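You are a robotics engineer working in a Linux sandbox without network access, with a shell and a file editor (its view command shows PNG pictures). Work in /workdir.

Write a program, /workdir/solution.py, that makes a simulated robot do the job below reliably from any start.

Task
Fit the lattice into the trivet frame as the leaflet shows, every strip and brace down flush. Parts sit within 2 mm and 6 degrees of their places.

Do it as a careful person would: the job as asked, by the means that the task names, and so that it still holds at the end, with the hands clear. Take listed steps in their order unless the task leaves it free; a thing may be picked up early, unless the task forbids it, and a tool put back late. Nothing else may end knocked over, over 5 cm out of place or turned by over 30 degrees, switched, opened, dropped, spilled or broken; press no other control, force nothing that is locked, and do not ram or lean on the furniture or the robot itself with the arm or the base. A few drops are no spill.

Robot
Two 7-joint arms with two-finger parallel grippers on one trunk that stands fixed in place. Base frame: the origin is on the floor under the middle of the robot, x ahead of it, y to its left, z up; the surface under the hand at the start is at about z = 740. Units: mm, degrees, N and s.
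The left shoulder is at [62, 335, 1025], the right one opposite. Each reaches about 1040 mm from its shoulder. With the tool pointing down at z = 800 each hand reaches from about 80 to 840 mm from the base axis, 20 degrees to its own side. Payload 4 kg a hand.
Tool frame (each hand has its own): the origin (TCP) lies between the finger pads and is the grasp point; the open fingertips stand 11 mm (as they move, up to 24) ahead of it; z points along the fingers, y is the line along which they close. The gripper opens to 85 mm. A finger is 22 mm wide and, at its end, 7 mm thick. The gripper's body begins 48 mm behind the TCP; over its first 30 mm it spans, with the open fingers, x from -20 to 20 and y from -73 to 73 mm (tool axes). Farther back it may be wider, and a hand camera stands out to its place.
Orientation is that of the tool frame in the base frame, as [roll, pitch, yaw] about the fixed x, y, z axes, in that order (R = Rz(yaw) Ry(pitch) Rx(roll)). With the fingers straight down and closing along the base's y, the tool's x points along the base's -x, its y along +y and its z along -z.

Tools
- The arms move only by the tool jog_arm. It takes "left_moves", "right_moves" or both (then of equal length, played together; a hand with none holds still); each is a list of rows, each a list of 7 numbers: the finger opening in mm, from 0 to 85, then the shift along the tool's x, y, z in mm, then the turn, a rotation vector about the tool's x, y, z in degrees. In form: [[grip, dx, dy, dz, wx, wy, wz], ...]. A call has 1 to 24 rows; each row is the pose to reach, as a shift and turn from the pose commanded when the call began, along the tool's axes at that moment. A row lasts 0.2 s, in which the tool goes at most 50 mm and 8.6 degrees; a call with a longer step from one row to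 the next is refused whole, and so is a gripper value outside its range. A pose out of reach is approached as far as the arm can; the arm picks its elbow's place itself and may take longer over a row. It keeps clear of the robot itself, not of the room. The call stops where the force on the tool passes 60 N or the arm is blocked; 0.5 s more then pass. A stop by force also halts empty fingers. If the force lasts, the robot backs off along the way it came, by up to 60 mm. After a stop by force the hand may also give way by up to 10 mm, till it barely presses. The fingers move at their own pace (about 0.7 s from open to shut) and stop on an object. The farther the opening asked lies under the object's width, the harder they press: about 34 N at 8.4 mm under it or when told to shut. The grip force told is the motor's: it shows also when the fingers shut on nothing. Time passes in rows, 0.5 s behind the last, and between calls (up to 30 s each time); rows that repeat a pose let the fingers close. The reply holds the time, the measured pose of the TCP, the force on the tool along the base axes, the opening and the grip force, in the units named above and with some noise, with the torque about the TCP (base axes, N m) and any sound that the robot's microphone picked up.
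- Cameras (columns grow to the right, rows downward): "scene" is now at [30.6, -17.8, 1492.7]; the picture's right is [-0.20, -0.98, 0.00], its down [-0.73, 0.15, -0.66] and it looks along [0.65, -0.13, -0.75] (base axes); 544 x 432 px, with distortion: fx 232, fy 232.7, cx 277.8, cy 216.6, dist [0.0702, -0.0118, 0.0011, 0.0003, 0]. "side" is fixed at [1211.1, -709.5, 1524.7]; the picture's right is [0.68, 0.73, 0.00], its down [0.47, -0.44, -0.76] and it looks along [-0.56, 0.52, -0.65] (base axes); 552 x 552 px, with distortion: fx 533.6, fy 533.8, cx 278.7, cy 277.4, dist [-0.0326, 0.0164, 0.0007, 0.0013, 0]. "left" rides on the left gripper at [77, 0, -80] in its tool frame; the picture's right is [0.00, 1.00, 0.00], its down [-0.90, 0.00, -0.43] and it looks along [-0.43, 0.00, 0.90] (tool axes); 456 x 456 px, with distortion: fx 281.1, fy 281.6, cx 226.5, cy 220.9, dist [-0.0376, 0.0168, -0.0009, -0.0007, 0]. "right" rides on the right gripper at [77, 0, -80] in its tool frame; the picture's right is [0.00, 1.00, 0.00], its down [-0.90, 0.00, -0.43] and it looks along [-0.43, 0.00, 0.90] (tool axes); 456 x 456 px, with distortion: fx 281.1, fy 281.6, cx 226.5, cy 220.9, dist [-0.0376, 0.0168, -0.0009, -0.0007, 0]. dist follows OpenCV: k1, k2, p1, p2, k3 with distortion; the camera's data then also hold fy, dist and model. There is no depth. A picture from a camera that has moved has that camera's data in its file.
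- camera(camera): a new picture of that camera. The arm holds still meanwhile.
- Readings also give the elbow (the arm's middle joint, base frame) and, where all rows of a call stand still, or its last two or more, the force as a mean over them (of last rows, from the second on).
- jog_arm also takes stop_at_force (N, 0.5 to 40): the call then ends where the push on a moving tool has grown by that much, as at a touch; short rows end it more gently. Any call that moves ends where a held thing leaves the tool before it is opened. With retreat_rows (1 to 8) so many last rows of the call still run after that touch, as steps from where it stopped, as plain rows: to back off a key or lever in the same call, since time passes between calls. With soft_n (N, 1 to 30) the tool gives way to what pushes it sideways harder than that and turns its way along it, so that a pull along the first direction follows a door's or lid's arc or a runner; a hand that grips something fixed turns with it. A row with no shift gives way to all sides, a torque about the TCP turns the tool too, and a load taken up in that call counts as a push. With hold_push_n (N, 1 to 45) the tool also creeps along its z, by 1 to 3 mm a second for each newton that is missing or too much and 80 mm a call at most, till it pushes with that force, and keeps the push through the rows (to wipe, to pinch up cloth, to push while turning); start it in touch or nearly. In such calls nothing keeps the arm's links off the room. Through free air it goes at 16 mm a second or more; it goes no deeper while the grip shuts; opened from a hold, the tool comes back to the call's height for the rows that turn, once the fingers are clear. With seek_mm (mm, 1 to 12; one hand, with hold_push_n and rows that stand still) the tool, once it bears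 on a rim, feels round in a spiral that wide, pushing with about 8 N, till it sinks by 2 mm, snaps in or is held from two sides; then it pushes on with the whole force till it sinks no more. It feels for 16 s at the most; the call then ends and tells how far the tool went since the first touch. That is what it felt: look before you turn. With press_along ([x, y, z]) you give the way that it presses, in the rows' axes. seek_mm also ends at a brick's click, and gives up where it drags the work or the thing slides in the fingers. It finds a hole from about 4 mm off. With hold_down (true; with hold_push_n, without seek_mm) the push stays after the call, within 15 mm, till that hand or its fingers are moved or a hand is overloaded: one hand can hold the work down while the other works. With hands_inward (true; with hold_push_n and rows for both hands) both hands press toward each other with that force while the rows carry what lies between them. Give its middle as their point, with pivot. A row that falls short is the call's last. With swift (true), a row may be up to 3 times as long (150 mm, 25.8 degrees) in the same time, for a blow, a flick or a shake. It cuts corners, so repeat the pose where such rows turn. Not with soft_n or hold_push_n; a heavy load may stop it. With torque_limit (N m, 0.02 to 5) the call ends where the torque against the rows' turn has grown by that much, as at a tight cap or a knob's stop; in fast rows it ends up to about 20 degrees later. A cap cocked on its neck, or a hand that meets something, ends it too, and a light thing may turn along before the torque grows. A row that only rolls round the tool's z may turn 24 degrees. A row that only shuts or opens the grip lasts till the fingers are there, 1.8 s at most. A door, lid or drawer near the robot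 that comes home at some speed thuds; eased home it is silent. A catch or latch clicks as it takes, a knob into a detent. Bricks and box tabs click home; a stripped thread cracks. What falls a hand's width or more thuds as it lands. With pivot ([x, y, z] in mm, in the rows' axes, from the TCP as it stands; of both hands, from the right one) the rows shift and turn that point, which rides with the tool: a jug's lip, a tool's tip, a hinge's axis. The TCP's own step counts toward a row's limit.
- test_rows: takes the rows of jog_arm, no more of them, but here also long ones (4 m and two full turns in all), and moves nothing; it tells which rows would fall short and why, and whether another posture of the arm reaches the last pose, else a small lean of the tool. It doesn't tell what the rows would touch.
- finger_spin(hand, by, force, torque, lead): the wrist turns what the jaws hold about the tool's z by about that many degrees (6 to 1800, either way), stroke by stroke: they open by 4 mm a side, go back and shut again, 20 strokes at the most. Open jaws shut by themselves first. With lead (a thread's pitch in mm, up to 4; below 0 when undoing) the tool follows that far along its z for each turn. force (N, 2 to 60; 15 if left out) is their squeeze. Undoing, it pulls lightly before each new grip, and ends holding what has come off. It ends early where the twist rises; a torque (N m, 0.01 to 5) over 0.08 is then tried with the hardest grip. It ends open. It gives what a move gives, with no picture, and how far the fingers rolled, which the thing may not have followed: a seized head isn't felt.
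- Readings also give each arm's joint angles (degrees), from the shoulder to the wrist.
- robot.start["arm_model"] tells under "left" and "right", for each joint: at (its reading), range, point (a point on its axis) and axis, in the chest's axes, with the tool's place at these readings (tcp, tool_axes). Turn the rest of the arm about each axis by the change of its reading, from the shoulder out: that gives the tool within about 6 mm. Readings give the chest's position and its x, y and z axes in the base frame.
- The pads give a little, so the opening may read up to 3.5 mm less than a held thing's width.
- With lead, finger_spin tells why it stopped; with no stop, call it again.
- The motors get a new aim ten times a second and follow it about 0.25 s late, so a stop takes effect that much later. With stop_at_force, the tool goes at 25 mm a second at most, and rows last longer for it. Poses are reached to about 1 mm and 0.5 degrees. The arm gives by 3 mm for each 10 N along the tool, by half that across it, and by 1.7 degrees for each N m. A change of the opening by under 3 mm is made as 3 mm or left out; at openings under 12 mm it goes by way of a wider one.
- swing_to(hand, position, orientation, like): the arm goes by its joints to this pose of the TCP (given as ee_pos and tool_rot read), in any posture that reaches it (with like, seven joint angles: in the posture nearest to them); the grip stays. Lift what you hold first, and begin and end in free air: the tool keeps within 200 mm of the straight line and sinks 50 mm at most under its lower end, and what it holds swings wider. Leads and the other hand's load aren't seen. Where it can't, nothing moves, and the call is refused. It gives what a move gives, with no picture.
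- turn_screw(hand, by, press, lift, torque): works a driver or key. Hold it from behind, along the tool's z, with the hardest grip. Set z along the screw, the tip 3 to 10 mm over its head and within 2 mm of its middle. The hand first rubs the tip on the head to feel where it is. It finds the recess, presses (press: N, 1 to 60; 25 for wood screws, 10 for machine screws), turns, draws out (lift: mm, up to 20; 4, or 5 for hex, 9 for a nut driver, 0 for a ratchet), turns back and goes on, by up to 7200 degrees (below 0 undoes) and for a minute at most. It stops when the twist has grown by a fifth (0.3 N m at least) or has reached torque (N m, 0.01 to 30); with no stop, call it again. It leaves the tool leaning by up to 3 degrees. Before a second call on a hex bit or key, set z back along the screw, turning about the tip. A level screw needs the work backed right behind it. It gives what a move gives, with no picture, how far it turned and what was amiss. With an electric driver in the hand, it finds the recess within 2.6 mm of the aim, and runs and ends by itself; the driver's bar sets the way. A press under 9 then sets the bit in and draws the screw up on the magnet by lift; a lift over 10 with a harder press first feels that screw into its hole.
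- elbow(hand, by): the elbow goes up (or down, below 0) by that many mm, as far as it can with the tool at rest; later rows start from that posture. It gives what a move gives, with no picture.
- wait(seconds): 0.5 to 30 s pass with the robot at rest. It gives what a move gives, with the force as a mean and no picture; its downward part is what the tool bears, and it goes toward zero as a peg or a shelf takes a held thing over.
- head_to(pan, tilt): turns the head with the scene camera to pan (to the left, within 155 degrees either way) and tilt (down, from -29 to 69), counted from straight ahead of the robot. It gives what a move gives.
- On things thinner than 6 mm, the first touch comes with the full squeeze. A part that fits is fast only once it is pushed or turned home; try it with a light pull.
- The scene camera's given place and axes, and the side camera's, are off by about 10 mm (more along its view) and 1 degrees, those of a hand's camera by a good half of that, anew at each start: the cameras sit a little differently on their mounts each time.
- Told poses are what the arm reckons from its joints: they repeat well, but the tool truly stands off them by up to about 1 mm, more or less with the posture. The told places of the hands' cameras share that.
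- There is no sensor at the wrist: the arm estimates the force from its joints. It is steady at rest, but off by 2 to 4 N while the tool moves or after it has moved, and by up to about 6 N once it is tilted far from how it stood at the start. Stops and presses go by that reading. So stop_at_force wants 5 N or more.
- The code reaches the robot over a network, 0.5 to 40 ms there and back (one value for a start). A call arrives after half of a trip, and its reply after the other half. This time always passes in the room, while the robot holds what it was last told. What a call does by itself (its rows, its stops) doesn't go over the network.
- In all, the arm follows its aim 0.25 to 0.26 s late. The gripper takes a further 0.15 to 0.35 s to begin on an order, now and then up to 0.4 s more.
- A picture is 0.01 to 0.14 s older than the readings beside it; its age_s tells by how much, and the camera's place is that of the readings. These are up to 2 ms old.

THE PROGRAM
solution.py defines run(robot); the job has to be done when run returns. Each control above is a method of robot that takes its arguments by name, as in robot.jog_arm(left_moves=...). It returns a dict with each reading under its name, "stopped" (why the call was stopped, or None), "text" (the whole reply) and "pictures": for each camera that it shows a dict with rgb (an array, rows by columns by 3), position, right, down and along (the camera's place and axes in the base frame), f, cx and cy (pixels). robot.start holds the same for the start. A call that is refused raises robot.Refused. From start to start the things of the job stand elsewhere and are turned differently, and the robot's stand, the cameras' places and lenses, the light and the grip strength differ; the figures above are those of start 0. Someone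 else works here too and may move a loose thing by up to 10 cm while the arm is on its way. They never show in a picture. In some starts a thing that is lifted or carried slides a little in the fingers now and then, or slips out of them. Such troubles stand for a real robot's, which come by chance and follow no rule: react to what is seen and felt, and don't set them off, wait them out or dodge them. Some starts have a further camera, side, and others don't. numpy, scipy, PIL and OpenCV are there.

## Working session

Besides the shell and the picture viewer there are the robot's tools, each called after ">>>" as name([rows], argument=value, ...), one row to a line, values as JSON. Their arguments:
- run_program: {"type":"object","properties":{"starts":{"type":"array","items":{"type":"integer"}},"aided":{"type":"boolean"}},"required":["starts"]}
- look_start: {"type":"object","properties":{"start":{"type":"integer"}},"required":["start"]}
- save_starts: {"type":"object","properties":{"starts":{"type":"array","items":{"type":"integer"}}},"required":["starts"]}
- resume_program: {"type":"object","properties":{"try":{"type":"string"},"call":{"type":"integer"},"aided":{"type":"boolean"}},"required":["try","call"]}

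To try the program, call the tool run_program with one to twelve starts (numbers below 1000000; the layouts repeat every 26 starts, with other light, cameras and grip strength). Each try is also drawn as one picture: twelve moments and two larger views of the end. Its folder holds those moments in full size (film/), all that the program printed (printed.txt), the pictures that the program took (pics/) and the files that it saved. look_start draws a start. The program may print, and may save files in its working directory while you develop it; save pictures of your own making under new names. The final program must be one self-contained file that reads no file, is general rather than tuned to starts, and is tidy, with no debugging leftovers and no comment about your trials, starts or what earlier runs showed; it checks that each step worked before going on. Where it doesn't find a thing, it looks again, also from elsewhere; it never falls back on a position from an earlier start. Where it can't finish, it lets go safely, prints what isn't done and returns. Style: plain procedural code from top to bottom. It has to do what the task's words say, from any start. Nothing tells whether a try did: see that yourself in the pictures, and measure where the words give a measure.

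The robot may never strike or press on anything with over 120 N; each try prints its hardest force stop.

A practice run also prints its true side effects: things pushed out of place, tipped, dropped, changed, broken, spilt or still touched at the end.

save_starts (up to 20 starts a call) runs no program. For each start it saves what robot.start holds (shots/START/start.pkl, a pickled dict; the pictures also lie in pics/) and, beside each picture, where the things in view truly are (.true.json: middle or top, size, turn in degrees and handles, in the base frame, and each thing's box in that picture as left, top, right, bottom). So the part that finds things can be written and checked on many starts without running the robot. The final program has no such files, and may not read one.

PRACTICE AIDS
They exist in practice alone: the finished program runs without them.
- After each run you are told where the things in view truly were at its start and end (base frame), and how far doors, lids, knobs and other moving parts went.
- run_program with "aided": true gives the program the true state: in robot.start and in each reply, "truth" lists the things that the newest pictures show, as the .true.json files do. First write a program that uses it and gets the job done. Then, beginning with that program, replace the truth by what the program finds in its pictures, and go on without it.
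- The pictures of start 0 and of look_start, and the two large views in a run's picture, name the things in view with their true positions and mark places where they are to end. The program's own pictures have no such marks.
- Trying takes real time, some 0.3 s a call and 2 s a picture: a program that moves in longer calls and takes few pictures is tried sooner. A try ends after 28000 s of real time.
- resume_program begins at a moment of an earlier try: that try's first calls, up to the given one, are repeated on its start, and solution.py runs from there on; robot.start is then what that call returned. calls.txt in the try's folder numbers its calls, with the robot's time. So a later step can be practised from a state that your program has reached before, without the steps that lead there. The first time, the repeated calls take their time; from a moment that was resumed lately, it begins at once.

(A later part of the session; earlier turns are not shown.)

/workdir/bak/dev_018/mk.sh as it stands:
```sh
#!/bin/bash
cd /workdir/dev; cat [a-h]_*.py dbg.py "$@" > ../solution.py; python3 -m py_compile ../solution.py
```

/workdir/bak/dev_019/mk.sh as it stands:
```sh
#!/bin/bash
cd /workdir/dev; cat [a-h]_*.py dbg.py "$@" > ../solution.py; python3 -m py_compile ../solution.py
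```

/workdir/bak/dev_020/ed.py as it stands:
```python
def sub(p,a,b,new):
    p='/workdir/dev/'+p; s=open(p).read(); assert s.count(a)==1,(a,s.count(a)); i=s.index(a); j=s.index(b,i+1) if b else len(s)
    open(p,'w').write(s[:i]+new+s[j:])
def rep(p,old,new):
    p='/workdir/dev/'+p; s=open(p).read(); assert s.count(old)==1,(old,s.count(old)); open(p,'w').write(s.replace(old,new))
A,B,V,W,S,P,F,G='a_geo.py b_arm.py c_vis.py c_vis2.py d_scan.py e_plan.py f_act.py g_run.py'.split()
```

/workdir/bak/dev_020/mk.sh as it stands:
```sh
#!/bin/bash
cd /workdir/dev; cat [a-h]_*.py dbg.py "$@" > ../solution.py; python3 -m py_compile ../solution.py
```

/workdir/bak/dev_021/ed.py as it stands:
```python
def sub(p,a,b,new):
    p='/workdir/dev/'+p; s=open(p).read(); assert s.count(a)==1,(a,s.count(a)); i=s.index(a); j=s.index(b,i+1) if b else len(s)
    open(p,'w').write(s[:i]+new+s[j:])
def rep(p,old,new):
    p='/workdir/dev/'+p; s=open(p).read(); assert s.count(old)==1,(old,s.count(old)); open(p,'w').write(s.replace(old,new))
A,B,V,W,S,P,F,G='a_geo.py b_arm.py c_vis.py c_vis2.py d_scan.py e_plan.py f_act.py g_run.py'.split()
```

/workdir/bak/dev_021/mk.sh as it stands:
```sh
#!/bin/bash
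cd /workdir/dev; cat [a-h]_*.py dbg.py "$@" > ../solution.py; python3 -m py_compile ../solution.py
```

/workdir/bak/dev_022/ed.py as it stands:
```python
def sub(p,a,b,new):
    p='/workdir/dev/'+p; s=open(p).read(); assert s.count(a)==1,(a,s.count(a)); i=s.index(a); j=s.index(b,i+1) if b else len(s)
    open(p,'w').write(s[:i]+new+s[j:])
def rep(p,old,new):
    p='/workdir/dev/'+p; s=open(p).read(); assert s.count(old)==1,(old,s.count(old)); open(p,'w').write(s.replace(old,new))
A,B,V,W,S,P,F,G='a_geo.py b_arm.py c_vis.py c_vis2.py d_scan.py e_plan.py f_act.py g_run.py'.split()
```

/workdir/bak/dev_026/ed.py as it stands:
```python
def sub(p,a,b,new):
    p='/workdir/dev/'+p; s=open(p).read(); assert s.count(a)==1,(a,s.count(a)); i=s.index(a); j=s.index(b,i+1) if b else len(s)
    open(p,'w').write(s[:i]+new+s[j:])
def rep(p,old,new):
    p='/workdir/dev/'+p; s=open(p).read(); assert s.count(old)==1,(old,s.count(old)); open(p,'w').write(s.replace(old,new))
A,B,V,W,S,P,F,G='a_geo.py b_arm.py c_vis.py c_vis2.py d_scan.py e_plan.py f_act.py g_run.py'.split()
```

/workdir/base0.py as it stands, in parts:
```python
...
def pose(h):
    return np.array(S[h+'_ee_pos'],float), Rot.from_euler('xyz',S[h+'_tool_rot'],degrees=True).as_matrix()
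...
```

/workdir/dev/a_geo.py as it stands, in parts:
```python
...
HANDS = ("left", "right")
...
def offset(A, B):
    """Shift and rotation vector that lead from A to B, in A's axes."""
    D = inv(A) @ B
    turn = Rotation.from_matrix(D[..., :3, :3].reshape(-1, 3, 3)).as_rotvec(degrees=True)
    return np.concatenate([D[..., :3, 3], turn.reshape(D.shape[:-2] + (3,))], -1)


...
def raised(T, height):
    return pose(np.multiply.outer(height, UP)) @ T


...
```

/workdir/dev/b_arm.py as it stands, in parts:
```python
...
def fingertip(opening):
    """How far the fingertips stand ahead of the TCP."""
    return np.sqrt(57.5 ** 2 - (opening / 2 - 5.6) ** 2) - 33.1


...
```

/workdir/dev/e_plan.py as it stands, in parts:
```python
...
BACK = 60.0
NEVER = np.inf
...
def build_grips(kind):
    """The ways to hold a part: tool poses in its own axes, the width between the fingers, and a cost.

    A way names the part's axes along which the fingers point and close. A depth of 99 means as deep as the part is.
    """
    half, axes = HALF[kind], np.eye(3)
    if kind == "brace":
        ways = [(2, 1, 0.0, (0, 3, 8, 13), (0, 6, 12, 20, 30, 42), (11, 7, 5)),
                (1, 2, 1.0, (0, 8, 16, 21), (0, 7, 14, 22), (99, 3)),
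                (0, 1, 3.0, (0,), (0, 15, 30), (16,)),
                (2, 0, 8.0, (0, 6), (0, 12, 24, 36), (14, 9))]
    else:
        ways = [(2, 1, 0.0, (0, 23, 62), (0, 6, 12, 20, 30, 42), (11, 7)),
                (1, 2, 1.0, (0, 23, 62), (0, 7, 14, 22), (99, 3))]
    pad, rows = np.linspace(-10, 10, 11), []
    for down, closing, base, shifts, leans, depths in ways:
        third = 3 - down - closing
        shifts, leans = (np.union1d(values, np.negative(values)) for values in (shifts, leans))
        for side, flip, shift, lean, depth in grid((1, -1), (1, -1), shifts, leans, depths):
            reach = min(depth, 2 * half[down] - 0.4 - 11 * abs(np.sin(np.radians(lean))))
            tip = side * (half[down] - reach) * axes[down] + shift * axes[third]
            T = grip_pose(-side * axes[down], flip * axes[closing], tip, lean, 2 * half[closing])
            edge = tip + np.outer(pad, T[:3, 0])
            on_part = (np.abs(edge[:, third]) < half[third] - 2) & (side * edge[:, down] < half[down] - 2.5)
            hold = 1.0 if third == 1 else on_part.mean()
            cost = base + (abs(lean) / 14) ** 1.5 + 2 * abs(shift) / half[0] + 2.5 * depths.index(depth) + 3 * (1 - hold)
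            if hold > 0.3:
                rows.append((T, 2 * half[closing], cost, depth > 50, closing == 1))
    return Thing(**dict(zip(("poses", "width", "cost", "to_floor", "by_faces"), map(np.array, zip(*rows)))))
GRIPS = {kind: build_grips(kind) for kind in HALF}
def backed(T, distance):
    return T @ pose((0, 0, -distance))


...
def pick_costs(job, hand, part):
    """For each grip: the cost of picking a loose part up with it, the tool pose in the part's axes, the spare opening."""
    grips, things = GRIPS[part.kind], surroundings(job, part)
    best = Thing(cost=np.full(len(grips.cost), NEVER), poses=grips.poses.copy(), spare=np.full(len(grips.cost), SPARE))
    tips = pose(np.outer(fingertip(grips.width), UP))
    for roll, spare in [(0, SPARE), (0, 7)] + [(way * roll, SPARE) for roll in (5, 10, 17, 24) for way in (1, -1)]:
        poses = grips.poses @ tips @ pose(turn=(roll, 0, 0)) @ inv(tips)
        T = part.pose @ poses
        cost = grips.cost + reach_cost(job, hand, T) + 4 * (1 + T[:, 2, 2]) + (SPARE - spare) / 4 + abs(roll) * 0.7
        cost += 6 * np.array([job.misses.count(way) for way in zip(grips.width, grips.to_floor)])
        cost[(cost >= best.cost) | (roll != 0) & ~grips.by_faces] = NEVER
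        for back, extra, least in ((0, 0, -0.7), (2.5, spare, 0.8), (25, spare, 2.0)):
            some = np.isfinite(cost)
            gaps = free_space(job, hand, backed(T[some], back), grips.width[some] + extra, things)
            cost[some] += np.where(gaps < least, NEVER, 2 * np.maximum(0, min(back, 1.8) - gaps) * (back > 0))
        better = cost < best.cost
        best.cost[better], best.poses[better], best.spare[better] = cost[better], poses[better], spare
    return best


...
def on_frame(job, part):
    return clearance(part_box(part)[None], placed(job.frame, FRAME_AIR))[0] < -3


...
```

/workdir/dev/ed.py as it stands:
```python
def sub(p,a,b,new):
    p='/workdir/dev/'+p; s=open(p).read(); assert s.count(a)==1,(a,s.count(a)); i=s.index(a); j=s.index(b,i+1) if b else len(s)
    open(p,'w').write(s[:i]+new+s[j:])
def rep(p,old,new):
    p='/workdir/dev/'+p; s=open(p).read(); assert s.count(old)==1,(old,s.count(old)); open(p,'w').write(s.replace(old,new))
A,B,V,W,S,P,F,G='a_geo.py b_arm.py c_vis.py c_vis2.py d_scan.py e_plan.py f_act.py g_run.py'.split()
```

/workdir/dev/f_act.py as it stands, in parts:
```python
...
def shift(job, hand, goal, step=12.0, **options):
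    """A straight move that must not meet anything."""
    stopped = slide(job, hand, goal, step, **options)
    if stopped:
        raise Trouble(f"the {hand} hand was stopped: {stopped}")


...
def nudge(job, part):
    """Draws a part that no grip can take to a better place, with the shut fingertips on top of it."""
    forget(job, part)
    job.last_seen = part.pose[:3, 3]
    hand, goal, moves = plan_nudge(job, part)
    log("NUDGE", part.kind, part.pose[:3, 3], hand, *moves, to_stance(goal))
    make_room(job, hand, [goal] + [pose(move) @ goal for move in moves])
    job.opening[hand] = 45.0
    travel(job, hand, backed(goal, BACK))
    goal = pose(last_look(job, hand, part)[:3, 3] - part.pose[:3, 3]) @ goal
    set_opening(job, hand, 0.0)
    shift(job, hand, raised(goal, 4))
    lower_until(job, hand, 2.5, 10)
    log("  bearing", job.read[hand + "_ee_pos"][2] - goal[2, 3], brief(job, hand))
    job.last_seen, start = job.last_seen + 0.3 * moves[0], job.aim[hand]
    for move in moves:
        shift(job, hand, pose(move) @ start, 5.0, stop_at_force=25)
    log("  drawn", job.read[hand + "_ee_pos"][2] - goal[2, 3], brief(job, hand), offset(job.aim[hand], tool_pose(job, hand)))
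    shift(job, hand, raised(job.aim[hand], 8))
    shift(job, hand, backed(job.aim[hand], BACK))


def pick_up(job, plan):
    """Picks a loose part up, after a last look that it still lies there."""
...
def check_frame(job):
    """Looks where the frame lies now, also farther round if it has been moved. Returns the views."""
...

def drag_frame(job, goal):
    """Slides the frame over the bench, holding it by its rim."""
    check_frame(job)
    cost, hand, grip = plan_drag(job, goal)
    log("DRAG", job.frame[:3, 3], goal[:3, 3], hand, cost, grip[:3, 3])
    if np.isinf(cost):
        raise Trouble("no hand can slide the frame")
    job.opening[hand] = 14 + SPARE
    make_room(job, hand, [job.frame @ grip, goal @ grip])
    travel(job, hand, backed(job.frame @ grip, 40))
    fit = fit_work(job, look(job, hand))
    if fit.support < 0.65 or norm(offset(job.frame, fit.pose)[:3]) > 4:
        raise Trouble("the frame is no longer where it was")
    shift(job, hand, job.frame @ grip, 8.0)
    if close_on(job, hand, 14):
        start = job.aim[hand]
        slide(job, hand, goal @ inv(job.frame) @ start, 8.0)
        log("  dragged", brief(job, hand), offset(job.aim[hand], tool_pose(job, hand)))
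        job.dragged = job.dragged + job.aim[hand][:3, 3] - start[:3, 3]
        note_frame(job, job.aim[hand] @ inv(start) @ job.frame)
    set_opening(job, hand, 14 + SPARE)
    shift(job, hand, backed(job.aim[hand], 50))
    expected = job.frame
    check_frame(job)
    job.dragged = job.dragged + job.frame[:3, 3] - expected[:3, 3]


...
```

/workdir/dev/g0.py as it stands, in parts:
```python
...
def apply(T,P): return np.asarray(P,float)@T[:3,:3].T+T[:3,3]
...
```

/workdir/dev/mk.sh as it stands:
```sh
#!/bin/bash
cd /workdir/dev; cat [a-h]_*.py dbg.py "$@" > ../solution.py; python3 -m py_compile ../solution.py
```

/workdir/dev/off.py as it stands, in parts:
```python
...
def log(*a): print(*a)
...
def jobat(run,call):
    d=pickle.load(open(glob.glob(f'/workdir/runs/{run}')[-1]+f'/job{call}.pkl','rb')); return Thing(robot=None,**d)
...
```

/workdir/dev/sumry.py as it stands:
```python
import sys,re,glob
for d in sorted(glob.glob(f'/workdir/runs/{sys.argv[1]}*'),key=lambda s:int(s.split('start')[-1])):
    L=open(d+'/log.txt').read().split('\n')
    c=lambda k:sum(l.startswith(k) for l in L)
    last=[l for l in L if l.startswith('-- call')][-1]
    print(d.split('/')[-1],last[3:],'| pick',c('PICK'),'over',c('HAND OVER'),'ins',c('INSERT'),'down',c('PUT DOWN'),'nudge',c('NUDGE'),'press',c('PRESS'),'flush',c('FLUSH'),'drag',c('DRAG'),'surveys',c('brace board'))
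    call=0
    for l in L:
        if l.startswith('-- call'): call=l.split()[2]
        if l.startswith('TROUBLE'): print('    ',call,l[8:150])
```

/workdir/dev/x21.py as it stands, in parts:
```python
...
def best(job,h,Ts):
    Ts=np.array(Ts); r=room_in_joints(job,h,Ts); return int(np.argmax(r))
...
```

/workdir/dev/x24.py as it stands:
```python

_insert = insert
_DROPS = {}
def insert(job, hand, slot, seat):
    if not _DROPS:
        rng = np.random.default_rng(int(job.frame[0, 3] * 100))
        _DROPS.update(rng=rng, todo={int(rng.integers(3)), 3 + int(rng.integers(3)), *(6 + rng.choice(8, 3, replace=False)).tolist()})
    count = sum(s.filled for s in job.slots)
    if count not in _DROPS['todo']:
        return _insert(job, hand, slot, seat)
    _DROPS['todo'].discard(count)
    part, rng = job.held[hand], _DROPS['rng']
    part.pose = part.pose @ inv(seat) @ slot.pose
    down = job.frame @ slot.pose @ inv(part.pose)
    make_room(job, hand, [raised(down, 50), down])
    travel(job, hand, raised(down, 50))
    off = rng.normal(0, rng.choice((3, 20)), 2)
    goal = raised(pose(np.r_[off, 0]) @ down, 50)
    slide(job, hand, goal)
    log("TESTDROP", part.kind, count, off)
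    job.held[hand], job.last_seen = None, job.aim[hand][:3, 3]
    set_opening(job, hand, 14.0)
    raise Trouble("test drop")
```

>>> run_program(starts=[28,30,34,3])

```text
start 28: the program ran to its end; ended at 1480 s after 1051 calls; force stops 0; side effects: none; picture: runs/033_start28/film.png
truly, at the start (base frame, mm): trivet frame middle [722.0, -92.0, 754.0], turned 98.0 degrees; bearer strip middle [755.0, -345.0, 760.0], turned 90.0 degrees; cross strip middle [623.0, -345.0, 760.0], turned 90.0 degrees; bearer strip middle [711.0, -345.0, 760.0], turned 90.0 degrees; cross strip middle [579.0, -345.0, 760.0], turned 90.0 degrees; bearer strip middle [667.0, -345.0, 760.0], turned 90.0 degrees; cross strip middle [540.0, -364.0, 761.0], turned -95.0 degrees; cherry brace middle [639.0, 304.0, 749.0], turned 3.0 degrees; cherry brace middle [754.0, 284.0, 760.0], turned 2.0 degrees; cherry brace middle [655.0, 189.0, 760.0], turned -117.0 degrees; cherry brace middle [675.0, 80.0, 749.0], turned -4.0 degrees; cherry brace middle [783.0, 166.0, 742.0], turned 112.0 degrees; cherry brace middle [695.0, 264.0, 760.0], turned -57.0 degrees; cherry brace middle [616.0, 260.0, 760.0], turned 93.0 degrees; cherry brace middle [592.0, 172.0, 760.0], turned 139.0 degrees; trivet leaflet middle [393.0, -104.0, 873.0], turned 89.0 degrees
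truly, at the end (base frame, mm): trivet frame middle [715.0, -79.0, 754.0], turned 99.0 degrees; bearer strip middle [715.0, -79.0, 759.0], turned 99.0 degrees; cross strip middle [715.0, -79.0, 759.0], turned -171.0 degrees; bearer strip middle [760.0, -72.0, 759.0], turned 99.0 degrees; cross strip middle [722.0, -125.0, 759.0], turned -171.0 degrees; bearer strip middle [669.0, -86.0, 759.0], turned 99.0 degrees; cross strip middle [708.0, -34.0, 759.0], turned 9.0 degrees; cherry brace middle [643.0, -67.0, 759.0], turned 54.0 degrees; cherry brace middle [681.0, -15.0, 759.0], turned 54.0 degrees; cherry brace middle [650.0, -113.0, 759.0], turned -36.0 degrees; cherry brace middle [748.0, -144.0, 759.0], turned 53.0 degrees; cherry brace middle [779.0, -46.0, 759.0], turned -36.0 degrees; cherry brace middle [727.0, -8.0, 759.0], turned -36.0 degrees; cherry brace middle [787.0, -92.0, 759.0], turned 53.0 degrees; cherry brace middle [703.0, -151.0, 759.0], turned 144.0 degrees; blue cloth middle [377.0, 358.0, 759.0], its own corners [[423.0, 311.0, 741.0], [466.0, 382.0, 759.0], [284.0, 401.0, 741.0], [287.0, 257.0, 741.0]], 27% lying open
Trouble: test drop.
Trouble: test drop.
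Trouble: test drop.
Trouble: test drop.
Trouble: test drop.
Done: all strips and braces sit flush in the frame.

start 30: the program ran to its end; ended at 1977 s after 1387 calls; force stops 0; side effects: none; picture: runs/033_start30/film.png
truly, at the start (base frame, mm): trivet frame middle [746.0, -3.0, 754.0], turned 163.0 degrees; bearer strip middle [755.0, -295.0, 760.0], turned 90.0 degrees; cross strip middle [623.0, -295.0, 760.0], turned 90.0 degrees; bearer strip middle [711.0, -295.0, 760.0], turned 90.0 degrees; cross strip middle [599.0, -360.0, 760.0], turned -93.0 degrees; bearer strip middle [667.0, -295.0, 760.0], turned 90.0 degrees; cross strip middle [535.0, -295.0, 760.0], turned 90.0 degrees; cherry brace middle [735.0, 192.0, 760.0], turned 90.0 degrees; cherry brace middle [682.0, 238.0, 760.0], turned 101.0 degrees; cherry brace middle [778.0, 234.0, 742.0], turned -90.0 degrees; cherry brace middle [552.0, 131.0, 749.0], turned 102.0 degrees; cherry brace middle [611.0, 304.0, 760.0], turned 82.0 degrees; cherry brace middle [690.0, 321.0, 760.0], turned -35.0 degrees; cherry brace middle [606.0, 208.0, 760.0], turned -65.0 degrees; cherry brace middle [699.0, 144.0, 760.0], turned -174.0 degrees; trivet leaflet middle [390.0, -15.0, 873.0], turned 89.0 degrees
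truly, at the end (base frame, mm): trivet frame middle [742.0, 0.0, 754.0], turned 164.0 degrees; bearer strip middle [729.0, -44.0, 759.0], turned -16.0 degrees; cross strip middle [742.0, 0.0, 759.0], turned -106.0 degrees; bearer strip middle [742.0, 0.0, 759.0], turned -16.0 degrees; cross strip middle [786.0, -12.0, 759.0], turned 74.0 degrees; bearer strip middle [754.0, 45.0, 759.0], turned 164.0 degrees; cross strip middle [697.0, 13.0, 759.0], turned -106.0 degrees; cherry brace middle [681.0, 42.0, 759.0], turned 30.0 degrees; cherry brace middle [701.0, -60.0, 759.0], turned 118.0 degrees; cherry brace middle [814.0, 3.0, 759.0], turned -61.0 degrees; cherry brace middle [802.0, -40.0, 759.0], turned -151.0 degrees; cherry brace middle [783.0, 60.0, 759.0], turned 119.0 degrees; cherry brace middle [745.0, -72.0, 759.0], turned 29.0 degrees; cherry brace middle [738.0, 73.0, 759.0], turned -151.0 degrees; cherry brace middle [669.0, -3.0, 759.0], turned 119.0 degrees; blue cloth middle [377.0, 408.0, 759.0], its own corners [[423.0, 361.0, 741.0], [466.0, 432.0, 759.0], [284.0, 451.0, 741.0], [287.0, 307.0, 741.0]], 27% lying open
Trouble: test drop.
Trouble: test drop.
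Trouble: a cross is no longer where it was.
Trouble: test drop.
Trouble: test drop.
Trouble: a brace is no longer where it was.
Trouble: test drop.
Done: all strips and braces sit flush in the frame.

start 34: the program ran to its end; ended at 2008 s after 1359 calls; force stops 0; side effects: none; picture: runs/033_start34/film.png
truly, at the start (base frame, mm): trivet frame middle [709.0, 32.0, 754.0], turned -2.0 degrees; bearer strip middle [755.0, -245.0, 760.0], turned 90.0 degrees; cross strip middle [623.0, -245.0, 760.0], turned 90.0 degrees; bearer strip middle [711.0, -245.0, 760.0], turned 90.0 degrees; cross strip middle [579.0, -245.0, 760.0], turned 90.0 degrees; bearer strip middle [667.0, -245.0, 760.0], turned 90.0 degrees; cross strip middle [535.0, -245.0, 760.0], turned 90.0 degrees; cherry brace middle [735.0, 242.0, 760.0], turned 90.0 degrees; cherry brace middle [622.0, 266.0, 760.0], turned -130.0 degrees; cherry brace middle [679.0, 405.0, 742.0], turned 179.0 degrees; cherry brace middle [562.0, 195.0, 760.0], turned 18.0 degrees; cherry brace middle [717.0, 348.0, 760.0], turned -73.0 degrees; cherry brace middle [785.0, 342.0, 749.0], turned 67.0 degrees; cherry brace middle [606.0, 318.0, 760.0], turned -134.0 degrees; cherry brace middle [589.0, 382.0, 760.0], turned -100.0 degrees; trivet leaflet middle [397.0, 104.0, 873.0], turned 93.0 degrees
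truly, at the end (base frame, mm): trivet frame middle [716.0, 70.0, 754.0], turned 7.0 degrees; bearer strip middle [710.0, 116.0, 759.0], turned 7.0 degrees; cross strip middle [761.0, 75.0, 759.0], turned -83.0 degrees; bearer strip middle [716.0, 70.0, 759.0], turned -173.0 degrees; cross strip middle [716.0, 70.0, 759.0], turned 97.0 degrees; bearer strip middle [721.0, 24.0, 759.0], turned -173.0 degrees; cross strip middle [670.0, 65.0, 759.0], turned -84.0 degrees; cherry brace middle [746.0, 4.0, 759.0], turned 51.0 degrees; cherry brace middle [787.0, 55.0, 759.0], turned -128.0 degrees; cherry brace middle [782.0, 100.0, 759.0], turned -39.0 degrees; cherry brace middle [685.0, 136.0, 759.0], turned 51.0 degrees; cherry brace middle [644.0, 84.0, 759.0], turned 51.0 degrees; cherry brace middle [731.0, 141.0, 759.0], turned 142.0 degrees; cherry brace middle [650.0, 39.0, 759.0], turned -38.0 degrees; cherry brace middle [700.0, -1.0, 759.0], turned -38.0 degrees; blue cloth middle [377.0, 458.0, 759.0], its own corners [[423.0, 411.0, 741.0], [466.0, 482.0, 759.0], [284.0, 501.0, 741.0], [287.0, 357.0, 741.0]], 27% lying open
Trouble: test drop.
Trouble: test drop.
Trouble: test drop.
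Trouble: test drop.
Trouble: test drop.
Trouble: a brace is no longer where it was.
Done: all strips and braces sit flush in the frame.

start 3: the program ran to its end; ended at 1618 s after 1145 calls; force stops 0; side effects: none; picture: runs/033_start3/film.png
truly, at the start (base frame, mm): trivet frame middle [710.0, -118.0, 754.0], turned -103.0 degrees; bearer strip middle [755.0, -395.0, 760.0], turned 90.0 degrees; cross strip middle [623.0, -395.0, 760.0], turned 90.0 degrees; bearer strip middle [711.0, -395.0, 760.0], turned 90.0 degrees; cross strip middle [536.0, -420.0, 760.0], turned 47.0 degrees; bearer strip middle [667.0, -395.0, 760.0], turned 90.0 degrees; cross strip middle [685.0, -284.0, 760.0], turned -180.0 degrees; cherry brace middle [697.0, 121.0, 760.0], turned -48.0 degrees; cherry brace middle [781.0, 248.0, 749.0], turned -81.0 degrees; cherry brace middle [635.0, 92.0, 760.0], turned 90.0 degrees; cherry brace middle [541.0, 230.0, 742.0], turned 101.0 degrees; cherry brace middle [783.0, 99.0, 749.0], turned 156.0 degrees; cherry brace middle [700.0, 275.0, 742.0], turned -33.0 degrees; cherry brace middle [596.0, 255.0, 756.0], turned -77.0 degrees; cherry brace middle [544.0, 65.0, 749.0], turned 89.0 degrees; brace board middle [660.0, 140.0, 748.0], turned 90.0 degrees
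truly, at the end (base frame, mm): trivet frame middle [705.0, -116.0, 754.0], turned -104.0 degrees; bearer strip middle [661.0, -105.0, 759.0], turned -104.0 degrees; cross strip middle [705.0, -116.0, 759.0], turned 166.0 degrees; bearer strip middle [750.0, -126.0, 759.0], turned 76.0 degrees; cross strip middle [716.0, -71.0, 759.0], turned 166.0 degrees; bearer strip middle [705.0, -116.0, 759.0], turned -104.0 degrees; cross strip middle [695.0, -161.0, 759.0], turned -14.0 degrees; cherry brace middle [667.0, -177.0, 759.0], turned -58.0 degrees; cherry brace middle [744.0, -54.0, 759.0], turned -59.0 degrees; cherry brace middle [633.0, -122.0, 759.0], turned 122.0 degrees; cherry brace middle [700.0, -43.0, 759.0], turned 31.0 degrees; cherry brace middle [777.0, -109.0, 759.0], turned 121.0 degrees; cherry brace middle [644.0, -77.0, 759.0], turned -149.0 degrees; cherry brace middle [767.0, -154.0, 759.0], turned -149.0 degrees; cherry brace middle [711.0, -188.0, 759.0], turned 31.0 degrees; strip board middle [645.0, -395.0, 748.0], turned 90.0 degrees
Trouble: test drop.
Trouble: test drop.
Trouble: a part slipped out of the right hand.
Trouble: test drop.
Trouble: test drop.
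Trouble: a part slipped out of the left hand.
Trouble: test drop.
Trouble: the brace does not sit in the fingers as it should.
Done: all strips and braces sit flush in the frame.
```

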